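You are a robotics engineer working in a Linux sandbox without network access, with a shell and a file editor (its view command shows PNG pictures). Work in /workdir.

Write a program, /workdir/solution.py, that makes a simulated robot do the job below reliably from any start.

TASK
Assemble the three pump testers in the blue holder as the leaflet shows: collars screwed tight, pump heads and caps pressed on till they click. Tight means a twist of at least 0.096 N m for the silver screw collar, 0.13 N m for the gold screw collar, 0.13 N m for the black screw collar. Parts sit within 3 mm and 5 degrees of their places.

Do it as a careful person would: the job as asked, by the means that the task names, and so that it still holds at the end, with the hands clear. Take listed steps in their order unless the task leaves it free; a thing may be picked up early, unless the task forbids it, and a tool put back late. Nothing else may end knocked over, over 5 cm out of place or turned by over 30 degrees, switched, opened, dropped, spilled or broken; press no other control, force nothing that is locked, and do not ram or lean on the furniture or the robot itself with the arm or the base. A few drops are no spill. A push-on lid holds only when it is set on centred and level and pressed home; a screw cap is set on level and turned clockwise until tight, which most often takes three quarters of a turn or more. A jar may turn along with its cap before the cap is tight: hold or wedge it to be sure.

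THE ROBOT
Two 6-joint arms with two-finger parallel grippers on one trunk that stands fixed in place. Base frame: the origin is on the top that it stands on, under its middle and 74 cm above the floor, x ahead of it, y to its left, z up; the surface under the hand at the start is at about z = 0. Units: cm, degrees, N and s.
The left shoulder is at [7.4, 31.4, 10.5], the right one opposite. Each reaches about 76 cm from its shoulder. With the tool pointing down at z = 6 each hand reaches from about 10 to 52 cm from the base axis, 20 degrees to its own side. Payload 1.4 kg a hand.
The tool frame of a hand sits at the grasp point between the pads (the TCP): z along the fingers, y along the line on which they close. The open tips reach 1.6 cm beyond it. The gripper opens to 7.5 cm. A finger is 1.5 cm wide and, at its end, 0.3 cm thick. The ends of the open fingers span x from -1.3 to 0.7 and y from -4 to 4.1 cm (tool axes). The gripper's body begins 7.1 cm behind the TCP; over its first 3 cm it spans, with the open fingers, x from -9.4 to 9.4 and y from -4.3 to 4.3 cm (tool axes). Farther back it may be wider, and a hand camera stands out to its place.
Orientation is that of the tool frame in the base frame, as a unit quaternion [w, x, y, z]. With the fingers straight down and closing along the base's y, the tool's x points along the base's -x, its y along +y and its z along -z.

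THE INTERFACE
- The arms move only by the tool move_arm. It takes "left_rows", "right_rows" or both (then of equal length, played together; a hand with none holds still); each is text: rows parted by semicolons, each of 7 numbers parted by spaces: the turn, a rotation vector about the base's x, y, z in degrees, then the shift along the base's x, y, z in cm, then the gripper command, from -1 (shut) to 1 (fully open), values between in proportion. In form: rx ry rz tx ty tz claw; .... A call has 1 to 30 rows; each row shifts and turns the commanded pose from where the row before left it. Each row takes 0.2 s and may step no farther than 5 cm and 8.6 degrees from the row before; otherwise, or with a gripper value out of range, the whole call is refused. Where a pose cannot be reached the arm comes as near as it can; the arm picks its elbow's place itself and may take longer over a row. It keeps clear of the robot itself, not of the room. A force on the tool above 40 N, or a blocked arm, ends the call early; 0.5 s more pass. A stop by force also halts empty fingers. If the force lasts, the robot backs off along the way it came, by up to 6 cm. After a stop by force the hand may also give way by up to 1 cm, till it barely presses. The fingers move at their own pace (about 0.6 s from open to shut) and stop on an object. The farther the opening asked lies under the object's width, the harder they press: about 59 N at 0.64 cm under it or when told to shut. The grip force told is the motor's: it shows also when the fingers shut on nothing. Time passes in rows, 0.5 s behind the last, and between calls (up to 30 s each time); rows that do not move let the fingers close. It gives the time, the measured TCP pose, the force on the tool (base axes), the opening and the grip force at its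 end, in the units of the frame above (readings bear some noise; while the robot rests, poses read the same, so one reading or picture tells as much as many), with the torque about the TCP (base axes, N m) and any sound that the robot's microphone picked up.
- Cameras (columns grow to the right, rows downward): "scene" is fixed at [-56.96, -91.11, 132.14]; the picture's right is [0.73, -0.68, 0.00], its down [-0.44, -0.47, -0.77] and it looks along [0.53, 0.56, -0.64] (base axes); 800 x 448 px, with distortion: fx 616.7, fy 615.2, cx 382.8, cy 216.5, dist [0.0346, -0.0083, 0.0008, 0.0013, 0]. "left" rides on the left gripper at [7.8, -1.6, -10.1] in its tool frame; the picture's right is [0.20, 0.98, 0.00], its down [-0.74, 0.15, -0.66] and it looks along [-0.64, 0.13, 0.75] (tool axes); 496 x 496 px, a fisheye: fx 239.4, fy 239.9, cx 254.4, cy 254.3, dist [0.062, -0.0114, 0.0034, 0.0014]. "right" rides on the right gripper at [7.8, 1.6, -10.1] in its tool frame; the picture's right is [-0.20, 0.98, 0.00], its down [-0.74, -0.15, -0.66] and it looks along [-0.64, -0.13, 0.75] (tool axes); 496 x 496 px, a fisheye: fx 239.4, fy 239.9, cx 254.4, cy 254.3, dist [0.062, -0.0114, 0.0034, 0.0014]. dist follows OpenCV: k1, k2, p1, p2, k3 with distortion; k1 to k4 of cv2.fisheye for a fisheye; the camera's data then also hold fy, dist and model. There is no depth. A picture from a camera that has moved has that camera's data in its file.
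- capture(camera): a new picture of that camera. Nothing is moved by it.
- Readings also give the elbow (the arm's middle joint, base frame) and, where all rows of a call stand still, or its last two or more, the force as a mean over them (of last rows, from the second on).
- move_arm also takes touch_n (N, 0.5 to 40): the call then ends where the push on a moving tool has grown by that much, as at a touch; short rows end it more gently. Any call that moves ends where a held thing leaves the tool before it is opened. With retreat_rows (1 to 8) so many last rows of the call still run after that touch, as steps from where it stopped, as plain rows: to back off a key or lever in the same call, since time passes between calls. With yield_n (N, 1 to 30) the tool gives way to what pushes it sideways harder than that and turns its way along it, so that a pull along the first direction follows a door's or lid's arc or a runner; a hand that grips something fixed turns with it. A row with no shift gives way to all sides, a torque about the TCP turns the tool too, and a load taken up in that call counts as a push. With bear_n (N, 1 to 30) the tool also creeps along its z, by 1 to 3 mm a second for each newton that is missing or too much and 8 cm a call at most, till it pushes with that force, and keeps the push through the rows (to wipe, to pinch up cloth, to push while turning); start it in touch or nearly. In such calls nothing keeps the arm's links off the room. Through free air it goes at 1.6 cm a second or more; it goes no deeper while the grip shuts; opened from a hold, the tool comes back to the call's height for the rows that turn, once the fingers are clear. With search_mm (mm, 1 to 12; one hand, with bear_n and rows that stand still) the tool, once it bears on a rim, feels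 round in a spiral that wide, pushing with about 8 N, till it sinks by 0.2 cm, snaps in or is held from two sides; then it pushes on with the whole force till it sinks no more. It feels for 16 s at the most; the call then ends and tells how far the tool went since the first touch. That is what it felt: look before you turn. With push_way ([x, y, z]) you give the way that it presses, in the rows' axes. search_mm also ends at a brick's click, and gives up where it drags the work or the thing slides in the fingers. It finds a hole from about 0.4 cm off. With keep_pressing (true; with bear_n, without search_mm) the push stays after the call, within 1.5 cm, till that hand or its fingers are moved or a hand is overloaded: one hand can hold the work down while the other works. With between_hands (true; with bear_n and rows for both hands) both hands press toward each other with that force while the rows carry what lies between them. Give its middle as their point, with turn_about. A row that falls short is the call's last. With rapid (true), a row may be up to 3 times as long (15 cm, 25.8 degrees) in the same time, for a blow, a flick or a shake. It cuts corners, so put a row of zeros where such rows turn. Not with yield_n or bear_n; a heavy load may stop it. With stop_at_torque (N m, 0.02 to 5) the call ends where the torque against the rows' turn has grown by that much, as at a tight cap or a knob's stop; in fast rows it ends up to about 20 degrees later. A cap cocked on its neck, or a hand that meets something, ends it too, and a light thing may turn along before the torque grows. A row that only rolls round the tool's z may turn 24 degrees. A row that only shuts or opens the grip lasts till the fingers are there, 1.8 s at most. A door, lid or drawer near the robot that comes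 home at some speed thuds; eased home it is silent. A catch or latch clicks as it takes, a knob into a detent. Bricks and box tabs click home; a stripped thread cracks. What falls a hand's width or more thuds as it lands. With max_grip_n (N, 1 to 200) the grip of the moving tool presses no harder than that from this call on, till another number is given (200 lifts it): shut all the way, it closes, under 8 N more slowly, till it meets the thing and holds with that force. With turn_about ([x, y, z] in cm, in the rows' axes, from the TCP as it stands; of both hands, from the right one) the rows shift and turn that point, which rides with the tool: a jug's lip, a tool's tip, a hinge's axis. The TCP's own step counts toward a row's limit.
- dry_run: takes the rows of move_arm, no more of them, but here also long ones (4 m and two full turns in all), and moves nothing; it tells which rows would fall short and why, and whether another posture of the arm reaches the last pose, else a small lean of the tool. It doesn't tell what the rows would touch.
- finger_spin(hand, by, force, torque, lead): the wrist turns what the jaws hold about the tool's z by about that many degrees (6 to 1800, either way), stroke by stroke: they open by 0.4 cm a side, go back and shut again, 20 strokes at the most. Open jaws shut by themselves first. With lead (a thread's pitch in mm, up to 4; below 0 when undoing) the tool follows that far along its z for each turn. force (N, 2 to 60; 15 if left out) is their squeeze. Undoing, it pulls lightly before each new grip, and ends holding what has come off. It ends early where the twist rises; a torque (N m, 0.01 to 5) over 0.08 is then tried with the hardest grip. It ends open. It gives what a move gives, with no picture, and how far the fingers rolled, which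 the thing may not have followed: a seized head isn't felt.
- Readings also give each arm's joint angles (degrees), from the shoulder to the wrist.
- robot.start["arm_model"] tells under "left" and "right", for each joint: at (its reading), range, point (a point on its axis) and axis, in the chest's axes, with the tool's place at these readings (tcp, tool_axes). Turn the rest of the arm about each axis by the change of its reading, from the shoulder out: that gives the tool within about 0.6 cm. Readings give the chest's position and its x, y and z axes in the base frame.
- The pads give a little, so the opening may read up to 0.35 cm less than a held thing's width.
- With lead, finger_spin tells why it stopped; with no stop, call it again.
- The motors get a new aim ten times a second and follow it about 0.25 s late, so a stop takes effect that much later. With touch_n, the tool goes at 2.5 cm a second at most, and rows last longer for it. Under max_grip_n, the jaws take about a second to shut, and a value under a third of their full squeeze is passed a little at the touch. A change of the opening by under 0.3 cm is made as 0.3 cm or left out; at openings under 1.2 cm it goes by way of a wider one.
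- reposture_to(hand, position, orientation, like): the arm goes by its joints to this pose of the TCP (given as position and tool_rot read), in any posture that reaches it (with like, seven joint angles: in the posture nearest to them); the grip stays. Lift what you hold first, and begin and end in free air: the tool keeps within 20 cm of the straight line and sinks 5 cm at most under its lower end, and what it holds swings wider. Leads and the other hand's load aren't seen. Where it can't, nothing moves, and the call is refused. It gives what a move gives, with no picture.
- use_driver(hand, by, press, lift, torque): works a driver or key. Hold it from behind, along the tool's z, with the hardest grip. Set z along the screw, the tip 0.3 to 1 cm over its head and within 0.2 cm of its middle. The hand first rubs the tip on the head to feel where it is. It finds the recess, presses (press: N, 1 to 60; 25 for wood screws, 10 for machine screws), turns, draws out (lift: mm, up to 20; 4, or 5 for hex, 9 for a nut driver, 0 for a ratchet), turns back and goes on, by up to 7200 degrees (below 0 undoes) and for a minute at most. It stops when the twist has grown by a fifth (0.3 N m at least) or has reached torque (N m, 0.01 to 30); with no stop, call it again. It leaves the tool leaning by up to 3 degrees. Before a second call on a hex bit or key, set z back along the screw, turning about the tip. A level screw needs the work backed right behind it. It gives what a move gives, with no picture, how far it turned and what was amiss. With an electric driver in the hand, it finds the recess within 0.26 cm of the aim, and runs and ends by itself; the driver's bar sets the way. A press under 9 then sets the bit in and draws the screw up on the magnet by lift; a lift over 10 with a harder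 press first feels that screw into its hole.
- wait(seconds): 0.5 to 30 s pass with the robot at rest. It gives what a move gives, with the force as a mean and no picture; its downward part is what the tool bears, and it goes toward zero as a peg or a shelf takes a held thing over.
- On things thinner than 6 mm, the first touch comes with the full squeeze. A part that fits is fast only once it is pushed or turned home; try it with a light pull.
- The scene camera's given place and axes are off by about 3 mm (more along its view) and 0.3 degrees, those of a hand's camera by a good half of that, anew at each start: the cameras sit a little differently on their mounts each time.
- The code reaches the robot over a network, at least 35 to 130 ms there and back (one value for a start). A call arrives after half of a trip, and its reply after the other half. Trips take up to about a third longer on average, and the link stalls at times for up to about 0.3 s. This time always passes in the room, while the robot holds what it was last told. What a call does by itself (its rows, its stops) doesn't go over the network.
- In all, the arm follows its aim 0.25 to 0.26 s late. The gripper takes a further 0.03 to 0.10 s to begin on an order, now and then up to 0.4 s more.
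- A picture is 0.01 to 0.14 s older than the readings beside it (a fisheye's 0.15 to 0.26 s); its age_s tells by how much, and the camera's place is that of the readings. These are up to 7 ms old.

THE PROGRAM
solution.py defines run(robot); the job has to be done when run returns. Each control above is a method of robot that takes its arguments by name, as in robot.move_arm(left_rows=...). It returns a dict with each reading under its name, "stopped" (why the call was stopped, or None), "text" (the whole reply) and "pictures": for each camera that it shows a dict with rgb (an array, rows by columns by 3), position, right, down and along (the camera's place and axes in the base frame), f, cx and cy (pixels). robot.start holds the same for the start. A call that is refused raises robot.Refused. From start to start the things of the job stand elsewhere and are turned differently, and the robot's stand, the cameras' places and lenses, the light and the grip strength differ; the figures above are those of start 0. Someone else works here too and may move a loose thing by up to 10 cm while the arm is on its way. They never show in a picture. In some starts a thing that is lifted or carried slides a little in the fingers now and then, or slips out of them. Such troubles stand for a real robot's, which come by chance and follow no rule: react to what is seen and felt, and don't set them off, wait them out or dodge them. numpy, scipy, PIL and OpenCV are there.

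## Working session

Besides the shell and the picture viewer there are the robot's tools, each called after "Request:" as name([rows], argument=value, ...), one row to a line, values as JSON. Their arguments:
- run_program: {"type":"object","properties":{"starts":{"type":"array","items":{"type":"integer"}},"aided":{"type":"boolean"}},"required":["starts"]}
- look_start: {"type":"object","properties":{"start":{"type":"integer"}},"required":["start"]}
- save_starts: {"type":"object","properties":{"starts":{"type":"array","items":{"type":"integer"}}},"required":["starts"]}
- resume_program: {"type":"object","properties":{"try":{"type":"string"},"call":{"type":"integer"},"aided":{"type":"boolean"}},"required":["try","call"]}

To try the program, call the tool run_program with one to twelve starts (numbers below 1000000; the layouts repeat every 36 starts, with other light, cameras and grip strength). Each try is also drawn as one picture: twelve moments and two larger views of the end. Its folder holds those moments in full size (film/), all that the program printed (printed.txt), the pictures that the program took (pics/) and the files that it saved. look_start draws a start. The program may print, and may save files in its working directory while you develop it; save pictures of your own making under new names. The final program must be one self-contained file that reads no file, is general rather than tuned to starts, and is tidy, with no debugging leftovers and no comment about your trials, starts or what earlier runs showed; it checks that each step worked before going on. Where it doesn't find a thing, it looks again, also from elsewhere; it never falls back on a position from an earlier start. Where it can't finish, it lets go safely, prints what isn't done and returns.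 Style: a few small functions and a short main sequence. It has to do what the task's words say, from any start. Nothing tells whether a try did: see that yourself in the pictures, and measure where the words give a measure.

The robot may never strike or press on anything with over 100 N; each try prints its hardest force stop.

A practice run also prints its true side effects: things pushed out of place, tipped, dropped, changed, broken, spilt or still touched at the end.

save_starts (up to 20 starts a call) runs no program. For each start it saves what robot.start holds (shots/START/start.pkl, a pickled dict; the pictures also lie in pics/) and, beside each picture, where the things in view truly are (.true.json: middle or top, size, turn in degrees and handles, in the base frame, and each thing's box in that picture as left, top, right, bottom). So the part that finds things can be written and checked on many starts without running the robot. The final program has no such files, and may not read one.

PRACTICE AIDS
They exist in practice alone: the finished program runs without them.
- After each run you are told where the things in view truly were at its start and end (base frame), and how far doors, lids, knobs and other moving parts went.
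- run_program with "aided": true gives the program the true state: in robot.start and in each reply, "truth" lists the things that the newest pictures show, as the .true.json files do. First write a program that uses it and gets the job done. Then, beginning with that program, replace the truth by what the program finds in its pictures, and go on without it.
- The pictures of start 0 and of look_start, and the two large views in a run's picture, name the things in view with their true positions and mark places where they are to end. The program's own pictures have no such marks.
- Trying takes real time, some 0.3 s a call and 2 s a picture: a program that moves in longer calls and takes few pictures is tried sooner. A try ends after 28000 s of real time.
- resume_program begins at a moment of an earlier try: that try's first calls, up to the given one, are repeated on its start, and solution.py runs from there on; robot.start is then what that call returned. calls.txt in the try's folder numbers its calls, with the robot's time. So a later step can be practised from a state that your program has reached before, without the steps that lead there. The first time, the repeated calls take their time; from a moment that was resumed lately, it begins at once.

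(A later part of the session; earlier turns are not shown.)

```bash
cd /workdir && ls && cat build.sh && wc -l src/*.py *.py && cat src/a_base.py
```

```text
__pycache__
a.txt
aid.py
b.txt
build.sh
cal1.py
cell0.pkl
cell19.pkl
cell33.pkl
cell6.pkl
cell8.pkl
core.py
dev.py
dv.py
edges.pkl
fake.py
geo.py
hold.py
kin.py
mkviews.py
mont.py
pics
plotl.py
poses.pkl
poses2.pkl
runs
shots
solution.py
src
start0
t1.py
t2.py
t3.py
t4.py
t5.py
t6.py
t7.py
t8.py
t9.py
truth.py
u1.py
u10.py
u11.py
u12.py
u2.py
u3.py
u4.py
u5.py
u6.py
u7.py
u8.py
u9.py
v
views.pkl
xp.py
cd /workdir; cat src/[a-z]_*.py > core.py
   298 src/a_base.py
   236 src/b_arm.py
   330 src/c_cell.py
    65 src/d_parts.py
    85 src/f_plan.py
    24 aid.py
    33 cal1.py
  1014 core.py
    36 dev.py
    45 dv.py
    29 fake.py
    33 geo.py
    79 hold.py
    46 kin.py
    25 mkviews.py
    15 mont.py
    24 plotl.py
    26 solution.py
    21 t1.py
    11 t2.py
    20 t3.py
     7 t4.py
    17 t5.py
    14 t6.py
    24 t7.py
    23 t8.py
    28 t9.py
     8 truth.py
    13 u1.py
    23 u10.py
    19 u11.py
    19 u12.py
    12 u2.py
    11 u3.py
     9 u4.py
    43 u5.py
    53 u6.py
    56 u7.py
    13 u8.py
    25 u9.py
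    64 xp.py
  2976 total
"""Assemble the three pump testers in the blue holder, step by step as the leaflet shows.

Both arms first calibrate themselves by looking at the holder. The loose parts are found with
the hand cameras, looked at again just before each grasp, and checked after each step.
Units: cm, radians, N. Joint angles follow the right arm's sign convention for both arms.
"""
from dataclasses import dataclass, field
from itertools import combinations, product

import cv2
import numpy as np
from scipy.ndimage import maximum_filter
from scipy.sparse.csgraph import dijkstra
from scipy.spatial.transform import Rotation

DEG = np.pi / 180
UP = np.array([0.0, 0.0, 1.0])
RANDOM = np.random.default_rng(0)


class Trouble(Exception):
    """A step did not work out."""


# ---------------------------------------------------------------- geometry

def turn(axis, angle):
    """Rotation matrices about the coordinate axis 0, 1 or 2."""
    angle = np.asarray(angle, float)
    i, j = (axis + 1) % 3, (axis + 2) % 3
    R = np.zeros(angle.shape + (3, 3))
    R[..., axis, axis] = 1
    R[..., i, i] = R[..., j, j] = np.cos(angle)
    R[..., j, i], R[..., i, j] = np.sin(angle), -np.sin(angle)
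    return R


def exp(vector):
    return Rotation.from_rotvec(vector).as_matrix()


def log(R):
    return Rotation.from_matrix(R).as_rotvec()


def wrap(angle):
    return (angle + np.pi) % (2 * np.pi) - np.pi


def norm(v):
    return np.linalg.norm(v, axis=-1)


def unit(v):
    return v / np.maximum(norm(v), 1e-12)[..., None]


def vec(*values):
    return np.array(values, float)


def grid(*axes):
    return np.array(list(product(*axes)), float)


def solve(residual, x, sigma, centre=None, robust=None, rounds=4):
    """Gauss-Newton with a Gaussian prior and Cauchy weights; gives x and its information."""
    centre = x if centre is None else centre
    for _ in range(rounds):
        r = residual(x)
        J = np.array([(residual(x + step) - r) * 1e3 for step in np.diag(sigma) * 1e-3]).T
        weight = 1 / (1 + (r / robust) ** 2) if robust else np.ones(len(r))
        H = (J.T * weight) @ J + np.eye(len(x))
        x = x - sigma * np.linalg.solve(H, J.T @ (weight * r) + (x - centre) / sigma)
    return x, H / np.outer(sigma, sigma)


# ---------------------------------------------------------------- kinematics

SIDE = {"left": 1, "right": -1}
DOWN = np.diag([-1.0, 1.0, -1.0])
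LOWEST = vec(-140, -80, 12, -85, 22, -118) * DEG
HIGHEST = vec(140, 110, 168, 88, 158, 118) * DEG
UPPER_ARM, FOREARM, WRIST, TOOL = 26.4, vec(24.5, 0, 6), 7.4, vec(4.4, 0, 16.626)


def links(shoulder, q):
    """Origins and axes of the six links; the last are those of the tool."""
    q1, q2, q3, q4, q5, q6 = np.moveaxis(q, -1, 0)
    R1 = turn(2, q1)
    R2, R3, R4 = (R1 @ turn(1, a) for a in (q2, q2 + q3 - np.pi / 2, q2 + q3 + q4 - np.pi))
    R5 = R4 @ turn(0, np.pi / 2 - q5)
    R6 = R5 @ DOWN @ turn(2, q6)
    steps = [np.broadcast_to(shoulder, R1.shape[:-1]), R1 @ vec(2, 0, 0),
             R2 @ UP * UPPER_ARM, R3 @ FOREARM, -R4 @ UP * WRIST, R6 @ TOOL]
    return np.cumsum(steps, axis=0), [R1, R2, R3, R4, R5, R6]


def forward(shoulder, q):
    P, R = links(shoulder, q)
    return P[5], R[5]


def inverse(shoulder, p, R):
    """Joint angles for tool poses; NaN where the arm is too short."""
    w = p - R @ TOOL - shoulder
    q1 = np.arctan2(w[..., 1], w[..., 0])
    local = turn(2, -q1) @ R
    pitch = np.arctan2(-local[..., 0, 2], -local[..., 2, 2])
    q5 = np.arccos(np.clip(local[..., 1, 2], -1, 1))
    rest = DOWN @ turn(0, q5 - np.pi / 2) @ turn(1, -pitch) @ local
    out = np.hypot(w[..., 0], w[..., 1]) - 2 + WRIST * np.sin(pitch)
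    up = w[..., 2] + WRIST * np.cos(pitch)
    a, b = UPPER_ARM, norm(FOREARM)
    with np.errstate(invalid="ignore"):
        bend = np.arccos((out ** 2 + up ** 2 - a * a - b * b) / (2 * a * b))
    q2 = np.arctan2(out, up) - np.arctan2(b * np.sin(bend), a + b * np.cos(bend))
    q3 = bend + np.arctan2(FOREARM[2], FOREARM[0])
    q6 = np.arctan2(rest[..., 1, 0], rest[..., 0, 0])
    return np.stack([q1, q2, q3, pitch + np.pi - q2 - q3, q5, q6], -1)


def jacobian(q, point=np.zeros(3)):
    """How a point of the tool shifts, and how the tool turns, with each joint."""
    P, R = links(np.zeros(3), q)
    axes = np.array([UP, R[1][:, 1], R[1][:, 1], R[1][:, 1], -R[3][:, 0], R[5][:, 2]])
    return np.vstack([np.cross(axes, P[5] + R[5] @ point - P[[0, 1, 2, 3, 4, 4]]).T, axes.T])


def gravity(q):
    """Rough torques of the arm's weight on its four middle joints (N m)."""
    P, R = links(np.zeros(3), q)
    masses = [(1.5, (P[1] + P[2]) / 2), (1.0, (P[2] + P[3]) / 2), (0.8, P[4] + R[3] @ vec(3, 0, 1)),
              (0.55, P[4] + R[5] @ vec(0.5, 0, 7))]
    axes = [R[0][..., 1]] * 3 + [-R[3][..., 0]]
    moments = [sum(0.098 * m * (at - P[j + 1]) for m, at in masses[j:]) for j in range(4)]
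    return np.stack([(np.cross(UP, moment) * axis).sum(-1) for moment, axis in zip(moments, axes)], -1)


def attitude(yaw, tilt):
    """Tool axes with the fingers closing level, tilted from straight down toward `yaw`."""
    return turn(2, yaw) @ turn(1, -np.asarray(tilt)) @ DOWN


def yaw_tilt(R):
    yaw = np.arctan2(-R[0, 1], R[1, 1])
    return yaw, np.arctan2(R[:2, 2] @ vec(np.cos(yaw), np.sin(yaw)), -R[2, 2])


# ---------------------------------------------------------------- collision model

FINGER = np.array([(x, y, z, r) for z, y, r, xs in (
    (1.35, 0.15, 0.27, (-0.35, 0.4)), (0.5, 0.25, 0.45, (-0.9, 0.3)), (-0.6, 0.3, 0.5, (-1.7, -0.7, 0.3)),
    (-2, 0.6, 0.8, (-2.5, -1.3, 0)), (-3.7, 0.9, 1.15, (-3.6, -1.9, -0.2)),
    (-5.7, 1.2, 1.6, (-5.4, -3, -0.5)), (-6.9, 1.2, 1.4, (-8,))) for x in xs])
PALM = np.array([(x, y, -8.4, 2.2) for x in (-7.4, -4.4, -1.2) for y in (-2.6, 0, 2.6)]
                + [(-4.4, 0, z, 3.2) for z in (-12, -15.5)])
BOOM = np.array([(1.5, -0.7, -12.6, 1.2), (5, -1.2, -12.5, 1.2), (8.4, -1.6, -10.8, 1.7), (10.3, -1.6, -12.3, 2.1)])
LIMBS = {1: [(0, 0, z, 4.6) for z in (9, 15, 21, 26.4)], 2: [(x, 0, 6, 4.2) for x in (4, 10, 16, 21)],
         3: [(0, 0, 0, 4.5), (3.5, 0, -2.5, 3.5), (4.5, 0, -7.4, 3.5), (7.3, 0, -7.4, 3.6)]}


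def hand_balls(side, opening):
    finger = FINGER + vec(0, opening / 2, 0, 0)
    return np.vstack([BOOM * vec(1, side, 1, 1), finger, finger * vec(1, -1, 1, 1), PALM])


def arm_balls(shoulder, q, hand):
    """Centres (n, balls, 3) and radii of the balls that cover the limbs and then the hand."""
    P, R = links(shoulder, q)
    sets = [(k, np.array(balls)) for k, balls in LIMBS.items()] + [(5, hand)]
    centres = [P[k][:, None] + balls[:, :3] @ R[k].transpose(0, 2, 1) for k, balls in sets]
    return np.concatenate(centres, 1), np.concatenate([balls[:, 3] for _, balls in sets])


@dataclass
class Solid:
    """A box whose upright edges are rounded by `radius`; with no width it is a cylinder."""
    centre: np.ndarray
    half: np.ndarray
    radius: float = 0.0
    R: np.ndarray = field(default_factory=lambda: np.eye(3))

    def distance(self, points):
        d = np.abs((points - self.centre) @ self.R) - self.half
        flat = np.hypot(np.maximum(d[..., 0], 0), np.maximum(d[..., 1], 0)) - self.radius
        return np.hypot(np.maximum(flat, 0), np.maximum(d[..., 2], 0))

    def moved(self, p, R):
        return Solid(p + R @ self.centre, self.half, self.radius, R @ self.R)


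def box(low, high):
    return Solid(np.add(low, high) / 2, np.subtract(high, low) / 2)


def post(x, y, radius, top, foot=0.0):
    return Solid(vec(x, y, (foot + top) / 2), vec(0, 0, (top - foot) / 2), radius)


def clearance(shoulder, q, hand, solids):
    """How far the arm stays from the solids, the table and itself, at each posture."""
    centres, radii = arm_balls(shoulder, q, hand)
    limbs = sum(map(len, LIMBS.values()))
    free = ((centres[..., 2] - radii) * np.where(radii < 0.5, 5, 1.4)).min(1)
    column = post(*shoulder[:2], 5, 14)
    free = np.minimum(free, (column.distance(centres[:, limbs:]) - radii[limbs:]).min(1))
    between = norm(centres[:, limbs + 2:, None][:, ::2] - centres[:, None, :8])
    free = np.minimum(free, 1 + 2 * (between - radii[limbs + 2::2, None] - radii[:8]).min((1, 2)))
    low, high = centres.min((0, 1)) - 8, centres.max((0, 1)) + 8
    for solid in solids:
        if norm(solid.centre - np.clip(solid.centre, low, high)) < norm(solid.half) + solid.radius:
            free = np.minimum(free, (solid.distance(centres) - radii).min(1))
    return free


ROBOT_SOLIDS = [post(0, 0, 5.3, 11), Solid(vec(-7.5, 0, 33), vec(0, 0, 25), 4, turn(1, -0.32)),
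                box((2.4, 20, 0), (9.6, 40, 0.5)), box((2.4, -40, 0), (9.6, -20, 0.5))]


# ---------------------------------------------------------------- cameras

class View:
    """A hand camera's picture with its fisheye lens and the pose (R, t) from which it was taken."""

    def __init__(self, picture):
        self.rgb = np.asarray(picture["rgb"], np.float32)
        self.R = np.array([picture[key] for key in ("right", "down", "along")]).T
        self.t = np.array(picture["position"], float)
        self.focal, self.middle = vec(picture["f"], picture["fy"]), vec(picture["cx"], picture["cy"])
        self.bend = [*picture["dist"][3::-1], 1]

    def lens(self, X):
        """Pixels of points in the camera's own frame."""
        r = np.hypot(X[..., 0], X[..., 1]) + 1e-9
        angle = np.arctan2(r, X[..., 2])
        return X[..., :2] * (angle * np.polyval(self.bend, angle * angle) / r)[..., None] * self.focal + self.middle

    def project(self, points):
        return self.lens((points - self.t) @ self.R)

    def rays(self, pixels):
        """Directions of pixels in the camera's own frame."""
        flat = (pixels - self.middle) / self.focal
        angle = bent = norm(flat)
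        for _ in range(10):
            angle = bent / np.polyval(self.bend, angle * angle)
        return np.concatenate([unit(flat) * np.sin(angle)[..., None], np.cos(angle)[..., None]], -1)


def sample(image, pixels):
    """Values of an image at pixels of any shape; zero outside."""
    flat = pixels.reshape(-1, 2).astype(np.float32)
    padded = np.resize(flat, (len(flat) // 1024 + 1, 1024, 2))
    values = cv2.remap(image, padded, None, cv2.INTER_LINEAR)
    return values.reshape(-1, *image.shape[2:])[:len(flat)].reshape(*pixels.shape[:-1], *image.shape[2:])


def blueness(rgb):
    return (rgb[..., 2] - rgb[..., 0]) / (rgb[..., 2] + rgb[..., 0] + 12)


def outline(corners, counts, inward=1):
    """Edge marks round a flat polygon: rows of (point, direction along, direction to the inside)."""
    corners = np.array(corners, float)
    normal = unit(np.cross(corners[1] - corners[0], corners[2] - corners[1]))
    marks = []
    for a, b, n in zip(corners, np.roll(corners, -1, 0), counts):
        along = unit(b - a)
        marks += [(a + (b - a) * (i + 1) / (n + 1), along, inward * np.cross(normal, along)) for i in range(n)]
    return np.array(marks)


def rectangle(x0, x1, y0, y1, z):
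    return [(x0, y0, z), (x1, y0, z), (x1, y1, z), (x0, y1, z)]


def edge_normals(view, marks):
    """Pixels of edge marks (in the camera's frame) and the image normals that point inside."""
    at = view.lens(marks[:, 0])
    along, inside = (view.lens(marks[:, 0] + 0.01 * marks[:, i]) - at for i in (1, 2))
    normal = unit(along[:, ::-1] * vec(-1, 1))
    return at, normal * np.where((normal * inside).sum(1) < 0, -1, 1)[:, None]


def profiles(image, at, normal, reach):
    """Image values along the normals, in quarter pixels from -reach - 2 to reach + 2."""
    steps = np.arange(-reach - 2, reach + 2.01, 0.25)
    line = at[:, None] + steps[:, None] * normal[:, None]
    return np.mean([sample(image, line + k * (normal[:, ::-1] * vec(-1, 1))[:, None]) for k in (-0.8, 0, 0.8)], 0)


def steepest(strength, reach):
    """Place (pixels along the normal) and height of the peak of each row of edge strengths."""
    k = np.clip(strength.argmax(1), 1, strength.shape[1] - 2)
    a, b, c = (strength[np.arange(len(k)), k + i] for i in (-1, 0, 1))
    offset = (k + np.clip(0.5 * (a - c) / (a - 2 * b + c - 1e-6), -1, 1)) / 4 - reach
    return offset, np.where(np.abs(offset) < reach - 0.3, b, 0)
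```

```bash
cd /workdir && cat src/b_arm.py
```

```text
# ---------------------------------------------------------------- one arm

# A calibration holds the joints' zero and scale errors, their sag per N m, the turn and the
# shift of the camera on its mount, and the shift of the shoulder.
CALIBRATION_MEAN = np.r_[np.zeros(12), vec(0.05, 0.2, 0.2, 0.6) * DEG, np.zeros(9)]
CALIBRATION_SIGMA = np.r_[[2.5 * DEG] * 6, 0.002, 0.008, [0.004] * 3, 0.002, vec(0.05, 0.15, 0.3, 0.4) * DEG,
                          [0.2 * DEG] * 3, [0.16] * 3, 0.8, 0.4, 0.5]
FULL_OPENING = 7.5
STIFFNESS = vec(80, 80, 80, 10, 10, 10)  # N m per radian
FRICTION = vec(0.35, 0.45, 0.58, 0.6, 0.35, 0.42) * DEG  # how far friction keeps a joint from its aim


class Arm:
    """Moves one arm through true tool poses, which its calibration links to the motors' angles."""

    def __init__(self, robot, name):
        self.robot, self.name, self.side = robot, name, SIDE[name]
        self.nominal, self.calibration = vec(6, 30 * self.side, 10.5), CALIBRATION_MEAN.copy()
        self.opening, self.load = FULL_OPENING, np.zeros((0, 4))
        self.bias, self.friction, self.doubt = np.zeros(6), FRICTION.copy(), np.ones(6)
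        self.tip = np.zeros(3)
        self.read(robot.start)
        self.aim = self.motors.copy()
        p, R = forward(self.nominal, self.motors)
        lens = View(robot.start["pictures"][name])
        self.mount = R.T @ (lens.t - p), R.T @ lens.R

    def read(self, reply):
        """Takes a reply's readings; the tool's pose refines the coarsely rounded joint angles."""
        self.reply, self.width = reply, reply[self.name + "_width"]
        self.force = np.array(reply[self.name + "_contact_force"])
        self.moment = np.array(reply[self.name + "_moment"])
        q = np.delete(reply[self.name + "_joint angles"], 2) * DEG
        if self.side > 0:
            q = q * vec(-1, 1, 1, 1, -1, -1) + vec(0, 0, 0, 0, np.pi, 0)
        J = jacobian(q)[:3]
        miss = reply[self.name + "_position"] - forward(self.nominal, q)[0]
        self.motors = q + J.T @ np.linalg.solve(J @ J.T + 400 * np.eye(3), miss)

    @property
    def shoulder(self):
        return self.nominal + self.calibration[22:]

    @staticmethod
    def error(q, calibration):
        sag = gravity(q) * calibration[12:16]
        return calibration[:6] + (q - (LOWEST + HIGHEST) / 2) * calibration[6:12] + sag @ np.eye(6)[1:5]

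    def joints(self):
        return self.motors + self.error(self.motors, self.calibration)

    def pose(self):
        return forward(self.shoulder, self.joints())

    def to_motors(self, q):
        return q - self.error(q - self.error(q, self.calibration), self.calibration)

    def camera_mount(self, calibration=None):
        calibration = self.calibration if calibration is None else calibration
        return self.mount[0] + calibration[19:22], self.mount[1] @ exp(calibration[16:19])

    def camera(self, motors, calibration):
        p, R = forward(self.nominal + calibration[22:], motors + self.error(motors, calibration))
        t, M = self.camera_mount(calibration)
        return R @ M, p + R @ t

    def look(self):
        self.read(self.robot.wait(seconds=0.5))
        view = View(self.robot.capture(camera=self.name)["pictures"][self.name])
        view.arm, view.motors, view.width, view.edges = self, self.motors, self.width, []
        view.R, view.t = self.camera(self.motors, self.calibration)
        return view

    def hand(self, opening=None, load=None):
        opening = max(self.opening, self.width) if opening is None else opening
        return np.vstack([hand_balls(self.side, opening), self.load if load is None else load])

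    def room(self, p, R, hand, solids):
        """Clearance at tool poses; negative where they are out of reach."""
        q = inverse(self.shoulder, p, R)
        slack = self.slack(q)
        free = np.full(len(q), -1.0)
        if (slack > 0).any():
            free[slack > 0] = clearance(self.shoulder, q[slack > 0], hand, solids)
        return free

    def slack(self, q):
        """How far postures stay from the joints' ends and from the stretched elbow (radians)."""
        motors = self.to_motors(q)
        slack = np.minimum(motors - LOWEST, HIGHEST - motors).min(-1)
        return np.nan_to_num(np.minimum(slack, motors[..., 2] - 32 * DEG), nan=-1) - 1.5 * DEG

    def send(self, aims, **options):
        """Plays motor aims as rows; tells whether the arm was stopped."""
        p, R = forward(self.nominal, np.vstack([self.aim, aims]))
        steps = np.c_[log(R[1:] @ R[:-1].transpose(0, 2, 1)) / DEG, np.diff(p, axis=0)]
        claw = np.clip(2 * self.opening / FULL_OPENING - 1, -1, 1)
        rows = [" ".join(f"{v:.4f}" for v in (*step, claw)) for step in steps]
        for i in range(0, len(rows), 30):
            self.read(self.robot.move_arm(**{self.name + "_rows": ";".join(rows[i:i + 30])}, **options))
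            if self.reply["stopped"] or "out of reach" in self.reply["text"]:
                self.aim = self.motors.copy()
                return True
        self.aim = np.array(aims[-1])
        return False

    def play(self, aims, pace=3.5, rest=1, **options):
        """Runs through motor aims in rows no longer than `pace` cm, then rests."""
        path = np.vstack([self.aim, aims])
        p, R = forward(self.shoulder, path)
        turns = norm(log(R[1:] @ R[:-1].transpose(0, 2, 1))) / DEG
        effort = np.maximum(norm(np.diff(p, axis=0)) / pace, turns / min(7.5, 3 * pace))
        along = np.r_[0, np.cumsum(effort + 1e-9)]
        marks = np.linspace(0, along[-1], int(np.ceil(along[-1])) + 1)[1:]
        rows = np.array([np.interp(marks, along, joint) for joint in path.T]).T
        return self.send(np.vstack([rows] + [path[-1]] * rest), **options)

    def swing(self, q):
        """Goes to motor angles by a straight line in the joints."""
        return self.play(np.linspace(self.aim, q, 40)[1:])

    def leading(self, goal):
        """Motor aims that lie beyond the goals by as much as friction holds each joint back."""
        move = goal - self.motors
        way = np.sign(move) * (np.abs(move) > 0.025 * DEG)
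        return goal + self.bias + way * self.friction, way

    def bearing(self, q, force, twist=0.0):
        """How far the aims have to lie off for the tip to press down and to twist clockwise."""
        return jacobian(q, self.tip).T @ vec(0, 0, -force / 100, 0, 0, -twist) / STIFFNESS

    def line(self, p, R, pace=1.5, force=0.0, **options):
        """Moves the tool straight to a true pose, pressing down with a force."""
        p0, R0 = self.pose()
        s = np.linspace(0, 1, 13)[:, None]
        q = self.to_motors(inverse(self.shoulder, p0 + s * (p - p0), exp(s * log(R @ R0.T)) @ R0))
        if np.isnan(q).any():
            raise Trouble("a straight move leaves the arm's reach")
        aims = q + self.leading(q[-1])[0] - q[-1] + [self.bearing(posture, force) for posture in q]
        self.doubt[:] = np.minimum(self.doubt + norm(p - p0) / 8, 1)
        return self.play(np.clip(aims, LOWEST, HIGHEST), pace, **options)

    def shift(self, offset, pace=1.5, **options):
        p, R = self.pose()
        return self.line(p + offset, R, pace, **options)

    def miss(self, p, R):
        """The shift of the tip and the turn that are lacking to a pose of the tool."""
        p0, R0 = self.pose()
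        return np.r_[p + R @ self.tip - p0 - R0 @ self.tip, log(R @ R0.T)]

    def step(self, p, R, free=True):
        """A short, exact move of the tip; in free air it learns the joints' friction."""
        J, miss, before = jacobian(self.joints(), self.tip), self.miss(p, R), self.motors
        move = np.linalg.solve(J, miss)
        move[3:] *= np.abs(move[3:]) > 0.25 * DEG
        move[:3] = np.linalg.solve(J[:3, :3], miss[:3] - J[:3, 3:] @ move[3:])
        aim, way = self.leading(before + move)
        self.play([np.clip(aim, LOWEST, HIGHEST)], pace=0.7, rest=0)
        if free:
            surprise = (self.aim - self.motors - self.bias - way * self.friction) * (way != 0)
            share = 0.35 + 0.65 * self.doubt
            self.bias += share * surprise
            self.friction = np.clip(self.friction + (1 - share) * way * surprise, 0.3 * FRICTION, 2.5 * FRICTION)
            self.doubt *= (self.motors - before) * way < 0.04 * DEG
        return self.miss(p, R)[:3]

    def settle(self, p, R, within=0.05, tries=5):
        """In free air, brings the tip onto its place against the joints' friction."""
        for _ in range(tries):
            miss = self.miss(p, R)
            if norm(miss[:3]) < within and norm(miss[3:]) < 0.6 * DEG:
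                break
            self.step(p, R)

    def grip(self, opening, force=None):
        """Sets the opening; shutting is done with a limit on the force."""
        self.opening = opening
        self.send([self.aim] * (4 if force else 2), **({"max_grip_n": force} if force else {}))

    # Routes are planned in polar coordinates about the shoulder, so that a load stays upright.

    def polar(self, p, R):
        yaw, tilt = yaw_tilt(R)
        d = p - self.shoulder
        bearing = np.arctan2(d[1], d[0])
        return vec(norm(d[:2]), bearing, p[2], wrap(yaw - bearing), tilt)

    def poses(self, polar):
        r, bearing, z, yaw, tilt = polar.T
        p = np.c_[r * np.cos(bearing), r * np.sin(bearing), z] + self.shoulder * vec(1, 1, 0)
        return p, attitude(yaw + bearing, tilt)

    def route(self, p, R, solids, margin=2.0):
        """True postures along a free way to a pose, from a lazily checked road map; or None."""
        ends = np.array([self.polar(*self.pose()), self.polar(p, R)])
        hand, scale = self.hand(), vec(1, 35, 1, 14, 18)
        at_ends = clearance(self.shoulder, np.array([self.joints(), inverse(self.shoulder, p, R)]), hand, solids)
        spread = vec(7, 0.25, 0, 0.35, 0 if len(self.load) and abs(ends[0, 4] - ends[1, 4]) < 0.1 else 0.3)
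        nodes = ends[0] + RANDOM.uniform(0, 1, (400, 5)) * (ends[1] - ends[0]) + RANDOM.normal(0, spread, (400, 5))
        nodes[:, 2] = RANDOM.uniform(ends[:, 2].min(), max(32, ends[:, 2].max()), 400)
        nodes = np.vstack([ends + vec(0, 0, rise, 0, 0) for rise in (3, 6, 10)] + [nodes])
        nodes = np.vstack([ends, nodes[self.room(*self.poses(nodes), hand, solids) > margin][:70]])
        length = norm((nodes[:, None] - nodes) * scale)
        legs = {}
        for _ in range(250):
            before = dijkstra(length + 4 * (length > 0), indices=1, return_predecessors=True)[1]
            if before[0] < 0:
                return None
            way = [0]
            while way[-1] != 1:
                way.append(before[way[-1]])
            for i, j in zip(way, way[1:]):
                if (i, j) not in legs:
                    steps = np.linspace(nodes[i], nodes[j], int(length[i, j] / 1.2) + 3)[1:]
                    need = np.min([np.full(len(steps), margin)] + [
                        at_ends[e] - 0.3 + 0.25 * norm((steps - ends[e]) * scale) for e in (0, 1)], 0)
                    if (self.room(*self.poses(steps), hand, solids) < np.maximum(need, 0))[1:-1].any():
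                        length[i, j] = length[j, i] = 0
                        break
                    legs[i, j] = steps
            else:
                return inverse(self.shoulder, *self.poses(np.vstack([legs[leg] for leg in zip(way, way[1:])])))
        return None

    def travel(self, p, R, solids):
        for margin in (2.2, 1.3, 0.7):
            path = self.route(p, R, solids, margin)
            if path is not None:
                path, self.doubt[:] = np.vstack([path, inverse(self.shoulder, p, R)]), 1
                if self.play(np.clip(self.to_motors(path) + self.bias, LOWEST, HIGHEST), 3.5 if margin > 2 else 2):
                    raise Trouble(f"the {self.name} arm was stopped on its way: {self.reply['stopped']}")
                return
        raise Trouble(f"no free way for the {self.name} arm")
```

```bash
cd /workdir && cat src/c_cell.py
```

```text
# ---------------------------------------------------------------- the work station

@dataclass(frozen=True)
class Tester:
    """Sizes of the parts of one tester, and where its pocket and its pump are."""
    bottle: str
    colour: str
    pump: str
    pocket_y: float
    rack_y: float
    width: float
    height: float
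    pump_length: float
    neck: float
    collar: float
    head: float
    twist: float


TESTERS = (Tester("serum", "silver", "short", 8.5, 25, 3.0, 8.2, 9.9, 1.8, 2.45, 1.5, 0.096),
           Tester("foundation", "gold", "medium", 0.0, 37, 3.5, 9.2, 10.9, 2.1, 2.75, 1.65, 0.13),
           Tester("cleanser", "black", "long", -8.5, 31, 4.2, 10.6, 12.3, 2.4, 3.05, 1.8, 0.13))

# The holder's frame lies on the table under its middle pocket; the pump rack is bolted beside it.
HOLDER_TOP, POCKET_FLOOR, RACK_X, RACK_TOP = 3.3, 0.6, 6.4, 10.7
HOLDER_FACE = (-4.83, 3.61, -13.02, 13.02)
HOLDER_MARKS = np.vstack([outline(rectangle(*HOLDER_FACE, HOLDER_TOP), (14, 40, 14, 40))] + [
    outline(rectangle(-s, s, t.pocket_y - s, t.pocket_y + s, HOLDER_TOP), [7] * 4, -1)
    for t in TESTERS for s in [t.width / 2 + 0.04]])
HOLDER_CORNERS = grid(HOLDER_FACE[:2], HOLDER_FACE[2:], (POCKET_FLOOR, HOLDER_TOP))
LEAN = turn(1, 30 * DEG)
LEAFLET = [Solid(vec(7.6, 0, 13.2), vec(0.3, 21, 15.3), 0, LEAN), box((0, -21, 0), (19.3, 21, 0.4)),
           box((9, -13, 0), (17, 13, 14))]
STATION = [box((-4.87, -13, 0), (3.66, 13, HOLDER_TOP)), box((-4.87, -15.3, 0), (3.66, 15.3, 0.8)),
           box((4.2, 22, 0), (8.6, 40, RACK_TOP)), box((3.4, 19.5, 0), (9.4, 42.5, 0.8)),
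           Solid(vec(21.1, 23, 13.2), vec(0.3, 21, 15.3), 0, LEAN.T), box((9.3, 2, 0), (28.6, 44, 0.4))]
STATION += [Solid(vec(16.2, y, 10), vec(1.8, 0.3, 10.6), 0, turn(1, 0.26)) for y in (10.4, 35.6)]
PARKED = vec(55, -42, 120, 55, 90, 0) * DEG


class Cell:
    """What the robot knows: its arms, the holder's pose, the leaflet and the parts."""

    def __init__(self, robot):
        self.robot = robot
        self.arms = [Arm(robot, name) for name in SIDE]
        self.holder, self.leaflet, self.parts, self.views = None, None, [], []
        self.unexplored = [box((x, y - w, 0), (70, y + w, 11)) for x, y, w in ((21, 0, 99), (2, 0, 15), (2, 70, 25), (2, -70, 25))]

    def frame(self, holder=None):
        x, y, yaw = self.holder if holder is None else holder
        return vec(x, y, 0), turn(2, yaw)

    def solids(self, arm=None, without=()):
        """All that an arm has to keep clear of; the other arm counts as parked."""
        solids = ROBOT_SOLIDS + self.unexplored + [solid.moved(*self.frame()) for solid in STATION]
        leaflets = [self.leaflet] if self.leaflet is not None else [vec(34.5, self.holder[1] - y, 0) for y in (20, 29)]
        solids += [solid.moved(*self.frame(leaflet)) for leaflet in leaflets for solid in LEAFLET]
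        solids += self.part_solids(without)
        for other in self.arms:
            solids.append(post(*other.shoulder[:2], 5, 14 if other is not arm else 0.5))
            if other is not arm and arm is not None:
                centres, radii = arm_balls(other.shoulder, parked(other)[None], vec(-1, 0, -6, 11)[None])
                solids += [post(*c[:2], r, c[2] + r, c[2] - r) for c, r in zip(centres[0, ::2], radii[::2])]
        return solids

    def part_solids(self, without=()):
        return [solid for part in self.parts if part.p is not None and part not in without for solid in part.solids()]

    def take_turn(self, arm):
        """Parks the other arm."""
        for other in self.arms:
            if other is not arm:
                self.park(other)

    def park(self, arm):
        if np.abs(arm.joints() - parked(arm)).max() > 8 * DEG:
            arm.travel(*forward(arm.shoulder, parked(arm)), self.solids(arm))


def parked(arm):
    return PARKED * vec(arm.side, 1, 1, 1, 1, 1)


def top_view(view, image, xs, ys, z):
    """An image as seen from above on the level plane z; rows go with x and columns with y."""
    return sample(image, view.project(np.stack(np.broadcast_arrays(xs[:, None], ys, z), -1)))


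def find_holder(cell):
    """Leans the arms back, which lifts them off the table, and looks round for the holder's blue top."""
    xs, ys = np.arange(10, 50, 0.25), np.arange(-55, 55, 0.25)
    blue = np.zeros((len(xs), len(ys)), np.float32)
    for arm in cell.arms:
        arm.swing(arm.aim - vec(0, 28, 0, 0, 0, 0) * DEG)
    for bearing in (-40, -10, 20):
        for arm in cell.arms:
            arm.swing(vec(bearing * arm.side, -42, 120, 55, 90, 0) * DEG)
            view = arm.look()
            blue = np.maximum(blue, top_view(view, np.float32(blueness(view.rgb) > 0.08), xs, ys, 2.6))
        cover = cv2.blur(blue, (104, 36))
        i, j = np.unravel_index(cv2.GaussianBlur(cover, (0, 0), 3).argmax(), cover.shape)
        if cover[i, j] > 0.6:
            cell.holder = vec(xs[i] + 0.6, ys[j], 0)
            for arm in cell.arms:
                arm.swing(parked(arm))
            return
    raise Trouble("the blue holder is not to be seen")


def in_camera(marks, R, t):
    return (marks - np.array([t, np.zeros(3), np.zeros(3)])) @ R


def nudged(view, x):
    return view.R @ exp(x[:3]), view.t + x[3:]


def fit_blue_patch(cell, view, sigma):
    """Nudges a view's pose till the holder's outline covers the blue patch in the picture."""
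    p, R = cell.frame()
    _, labels, stats, middles = cv2.connectedComponentsWithStats(np.uint8(cv2.blur(blueness(view.rgb), (3, 3)) > 0.1))
    if len(stats) < 2:
        return np.zeros(6)
    best = 1 + np.argmax(stats[1:, 4] / (1 + (norm(middles[1:] - view.project(p + 3 * UP)) / 50) ** 2))
    border = max(cv2.findContours(np.uint8(labels == best), cv2.RETR_EXTERNAL, cv2.CHAIN_APPROX_NONE)[0], key=len)
    rays = view.rays(border[::4, 0])

    def outside(x):
        Rc, t = nudged(view, x)
        corners = unit((HOLDER_CORNERS @ R.T + p - t) @ Rc)
        hull = corners[cv2.convexHull(np.float32(corners[:, :2] / corners[:, 2:]), returnPoints=False)[:, 0]]
        sides = unit(np.cross(hull, np.roll(hull, 1, 0)))
        return 120 * (rays @ (sides.T * np.sign(sides @ corners.mean(0)))).min(1)

    x = np.zeros(6)
    for robust in (20, 5, 1):
        x = solve(outside, x, sigma, np.zeros(6), robust, 5)[0]
    return x


def fit_holder(cell, view, sigma, x=np.zeros(6), reaches=(4, 2.5, 2.5)):
    """Nudges a view's pose onto the edges of the holder's top; gives the nudge and the edge points that fit."""
    p, R = cell.frame()
    marks = HOLDER_MARKS @ R.T + np.array([p, np.zeros(3), np.zeros(3)])
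    marks = marks[unhidden(cell, view, marks[:, 0])]
    if len(marks) < 30:
        return x, []
    for reach in reaches:
        at, normal = edge_normals(view, in_camera(marks, *nudged(view, x)))
        colours = profiles(view.rgb, at, normal, reach)
        top = np.median(colours[:, -8:], 1)
        change = norm(colours - top[:, None])
        offset, strength = steepest((change[:, :-6] - change[:, 6:])[:, 5:-5], reach)
        good = (strength > 4) & (blueness(top) > 0.08)
        edges = np.c_[(marks[:, 0] - p) @ R, at + offset[:, None] * normal, normal][good]
        x = solve(lambda x: edge_misses(view, *nudged(view, x), edges, (p, R)) / 0.4,
                  x, sigma, np.zeros(6), reach / 2.5, 3)[0]
    return x, edges[np.abs(edge_misses(view, *nudged(view, x), edges, (p, R))) < 0.6]


def edge_misses(view, Rc, t, edges, frame):
    """Pixels by which points of a thing miss their edges; rows of `edges` are (point, pixel, normal)."""
    seen = view.lens((edges[:, :3] @ frame[1].T + frame[0] - t) @ Rc)
    return ((seen - edges[:, 3:5]) * edges[:, 5:]).sum(1)


def behind(solids, eye, points):
    """Which points are hidden from an eye by solids."""
    line = points[None] if eye is None else eye + np.linspace(0.1, 0.97, 40)[:, None, None] * (points - eye)
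    hidden = np.zeros(len(points), bool)
    for solid in solids:
        hidden |= (solid.distance(line) < 0.15).any(0)
    return hidden


def past_hand(arm, width, X):
    """Which points (in the frame of the arm's camera) are in the picture and not behind the hand."""
    t, M = arm.camera_mount()
    balls = np.vstack([hand_balls(arm.side, width)[len(BOOM):], arm.load])
    centres = (balls[:, :3] - t) @ M
    apart = np.arccos(np.clip(unit(X) @ unit(centres).T, -1, 1)) - np.arcsin(balls[:, 3] / norm(centres))
    framed = (unit(X)[..., 2] > 0.45) & (np.abs(unit(X)[..., :2]).max(-1) < 0.815)
    return framed & ((apart > 0.015) | (norm(X)[..., None] < norm(centres) - balls[:, 3])).all(-1)


def unhidden(cell, view, points, without=()):
    clear = past_hand(view.arm, view.width, (points - view.t) @ view.R)
    return clear & ~behind(cell.part_solids(without), view.t, points)


def matching_rays(views):
    """Rows (i, j, ray in view i, ray in view j) for the features that pairs of views share."""
    features, rows = [], [np.zeros((0, 8))]
    for view in views:
        grey = cv2.cvtColor(np.uint8(view.rgb), cv2.COLOR_RGB2GRAY)
        points, looks = cv2.SIFT_create(600, contrastThreshold=0.02).detectAndCompute(grey, None)
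        rays = view.rays(np.array([point.pt for point in points]) - 0.25)
        clear = past_hand(view.arm, view.width, 60 * rays)
        features.append((rays[clear], unit(looks[clear])))
    for i, j in combinations(range(len(views)), 2):
        unlike = 1 - features[i][1] @ features[j][1].T
        best, second = np.partition(unlike, 1, 1)[:, :2].T
        a, b = features[i][0], features[j][0][unlike.argmin(1)]
        u, v = a @ views[i].R.T, b @ views[j].R.T
        good = (best < 0.56 * second) & (np.abs(skew(u, v, views[i].t - views[j].t)) < 1.5 * DEG) & ((u * v).sum(1) > 0.7)
        if good.sum() >= 4:
            rows.append(np.c_[np.tile([i, j], (len(a), 1)), a, b][good][:40])
    return np.vstack(rows)


def skew(u, v, baseline):
    """The angle by which rays from two eyes miss each other."""
    a, b = np.cross(unit(baseline), u), np.cross(unit(baseline), v)
    return (a * v).sum(1) / np.sqrt((a * a + b * b).sum(1) + 1e-9)


def calibrate(cell, matches=np.zeros((0, 8))):
    """Fits both arms' calibrations and the holder's pose to its edges and to matching features."""
    motors = np.array([view.motors for view in cell.views])
    i, j = matches[:, :2].T.astype(int)

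    def cameras(x):
        Rc, t = np.zeros((len(motors), 3, 3)), np.zeros((len(motors), 3))
        for arm, calibration in zip(cell.arms, x[3:].reshape(2, -1)):
            own = np.array([view.arm is arm for view in cell.views])
            Rc[own], t[own] = arm.camera(motors[own], calibration)
        return Rc, t

    def misses(x):
        Rc, t = cameras(x)
        u, v = (np.einsum("nij,nj->ni", Rc[k], ray) for k, ray in ((i, matches[:, 2:5]), (j, matches[:, 5:])))
        return np.concatenate([skew(u, v, t[i] - t[j]) / (0.3 * DEG)] + [
            edge_misses(view, Rc[k], t[k], view.edges[::3], cell.frame(x[:3])) / 1.2
            for k, view in enumerate(cell.views) if len(view.edges)])

    x = np.r_[cell.holder, cell.arms[0].calibration, cell.arms[1].calibration]
    sigma = np.r_[2, 2, 0.3 * DEG, CALIBRATION_SIGMA, CALIBRATION_SIGMA]
    for robust in (30, 4, 1):
        x = solve(misses, x, sigma, np.r_[x[:2], 0, CALIBRATION_MEAN, CALIBRATION_MEAN], robust, 2)[0]
    cell.holder = x[:3]
    for arm, calibration in zip(cell.arms, x[3:].reshape(2, -1)):
        arm.calibration = calibration
    for view, Rc, t in zip(cell.views, *cameras(x)):
        view.R, view.t = Rc, t


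def sight_holder(cell, view):
    """Finds the holder's edges in a picture taken from a pose that may be well off."""
    sigma = np.repeat([3 * DEG, 1.2], 3)
    fits = [fit_holder(cell, view, sigma, x, (8, 5, 3, 2.5, 2.5))[1] for x in (np.zeros(6), fit_blue_patch(cell, view, sigma))]
    edges = max(fits, key=len)
    view.edges = edges if len(edges) >= 120 else []
    return len(view.edges) > 0


def viewpoints(cell, arm, margin, useful):
    """Free tool poses at random for which `useful` holds, with the poses of the camera there."""
    low, high = vec(14, -1.75, 13, -1.7, -0.1), vec(60, 1.75, 36, 1.7, 1.2)
    p, R = arm.poses(RANDOM.uniform(low, high, (40000, 5)))
    t, M = arm.camera_mount()
    poses = p, R, R @ M, p + R @ t
    kept = np.flatnonzero(arm.slack(inverse(arm.shoulder, p, R)) > 3 * DEG)
    kept = kept[useful(poses[2][kept], poses[3][kept])][:1200]
    kept = kept[arm.room(p[kept], R[kept], arm.hand(), cell.solids(arm)) > margin]
    return [values[kept] for values in poses]


def calibrate_arm(cell, arm, wanted=6):
    """Looks at the holder from postures as unlike each other as can be."""
    cell.take_turn(arm)
    centre, axes = cell.frame()
    corners = HOLDER_CORNERS[1::2] @ axes.T + centre

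    def shows_holder(Rc, t):
        rays = unit((corners - t[:, None]) @ Rc)
        return ((rays[..., 2] > 0.58) & (rays[..., 1] < -0.13)).all(1) & (t[:, 2] > 0.5 * norm(t - centre))

    p, R, _, t = viewpoints(cell, arm, 3.4, shows_holder)
    distance = norm(t - centre)
    q = inverse(arm.shoulder, p, R) * vec(1, 1, 1, 1, 1, 0.6)
    novelty, seen = np.full(len(q), 1.5), 0
    for _ in range(2 * wanted if len(q) else 0):
        i = np.argmax(novelty - 0.03 * distance)
        novelty = np.minimum(novelty, norm(q - q[i]))
        arm.travel(p[i], R[i], cell.solids(arm))
        cell.views.append(arm.look())
        if sight_holder(cell, cell.views[-1]):
            seen += 1
            calibrate(cell)
        if seen == wanted:
            break
    if seen < 3:
        raise Trouble(f"the {arm.name} camera cannot make out the holder")


TABLE = grid(np.arange(2, 52, 3.0), np.arange(-75, 73, 3.0), [1.0])


def sight(arm, Rc, t, points):
    """How well points show (0 to 1) from poses of an arm's camera, if only its hand is in the way."""
    X = (points - t[:, None]) @ Rc
    rays = unit(X)
    clear = (rays[..., 1] < -0.12) & (rays[..., 2] > 0.52) & (np.abs(rays[..., :2]).max(-1) < 0.8)
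    return clear * np.clip((t[:, None, 2] / norm(X) - 0.35) * 3, 0, 1) * np.clip((62 - norm(X)) / 25, 0, 1)


def survey(cell, arm, points, most=8):
    """Takes pictures till the points have been seen well from two sides, as far as the arm can."""
    cell.take_turn(arm)
    fixed = cell.solids(arm)[len(ROBOT_SOLIDS) + len(cell.unexplored):]
    points = points[~behind(fixed, None, points)]
    p, R, Rc, t = viewpoints(cell, arm, 2.6, lambda Rc, t: sight(arm, Rc, t, points[::9]).sum(1) > 0.5)
    quality = sight(arm, Rc, t, points)
    views = []
    while len(views) < most:
        need = np.full(len(points), 2.2)
        for view in cell.views + views:
            need -= sight(view.arm, view.R[None], view.t[None], points)[0] * ~behind(fixed, view.t, points)
        near = np.min([norm(t - view.t) for view in cell.views + views], 0)
        gain = np.minimum(quality, np.maximum(need, 0)) @ np.maximum(need, 0) * np.clip(near / 10, 0, 1)
        i = np.argmax(gain)
        if gain[i] < 0.015 * len(points):
            break
        quality[i] = 0
        arm.travel(p[i], R[i], cell.solids(arm))
        views.append(arm.look())
    cell.views += views
```

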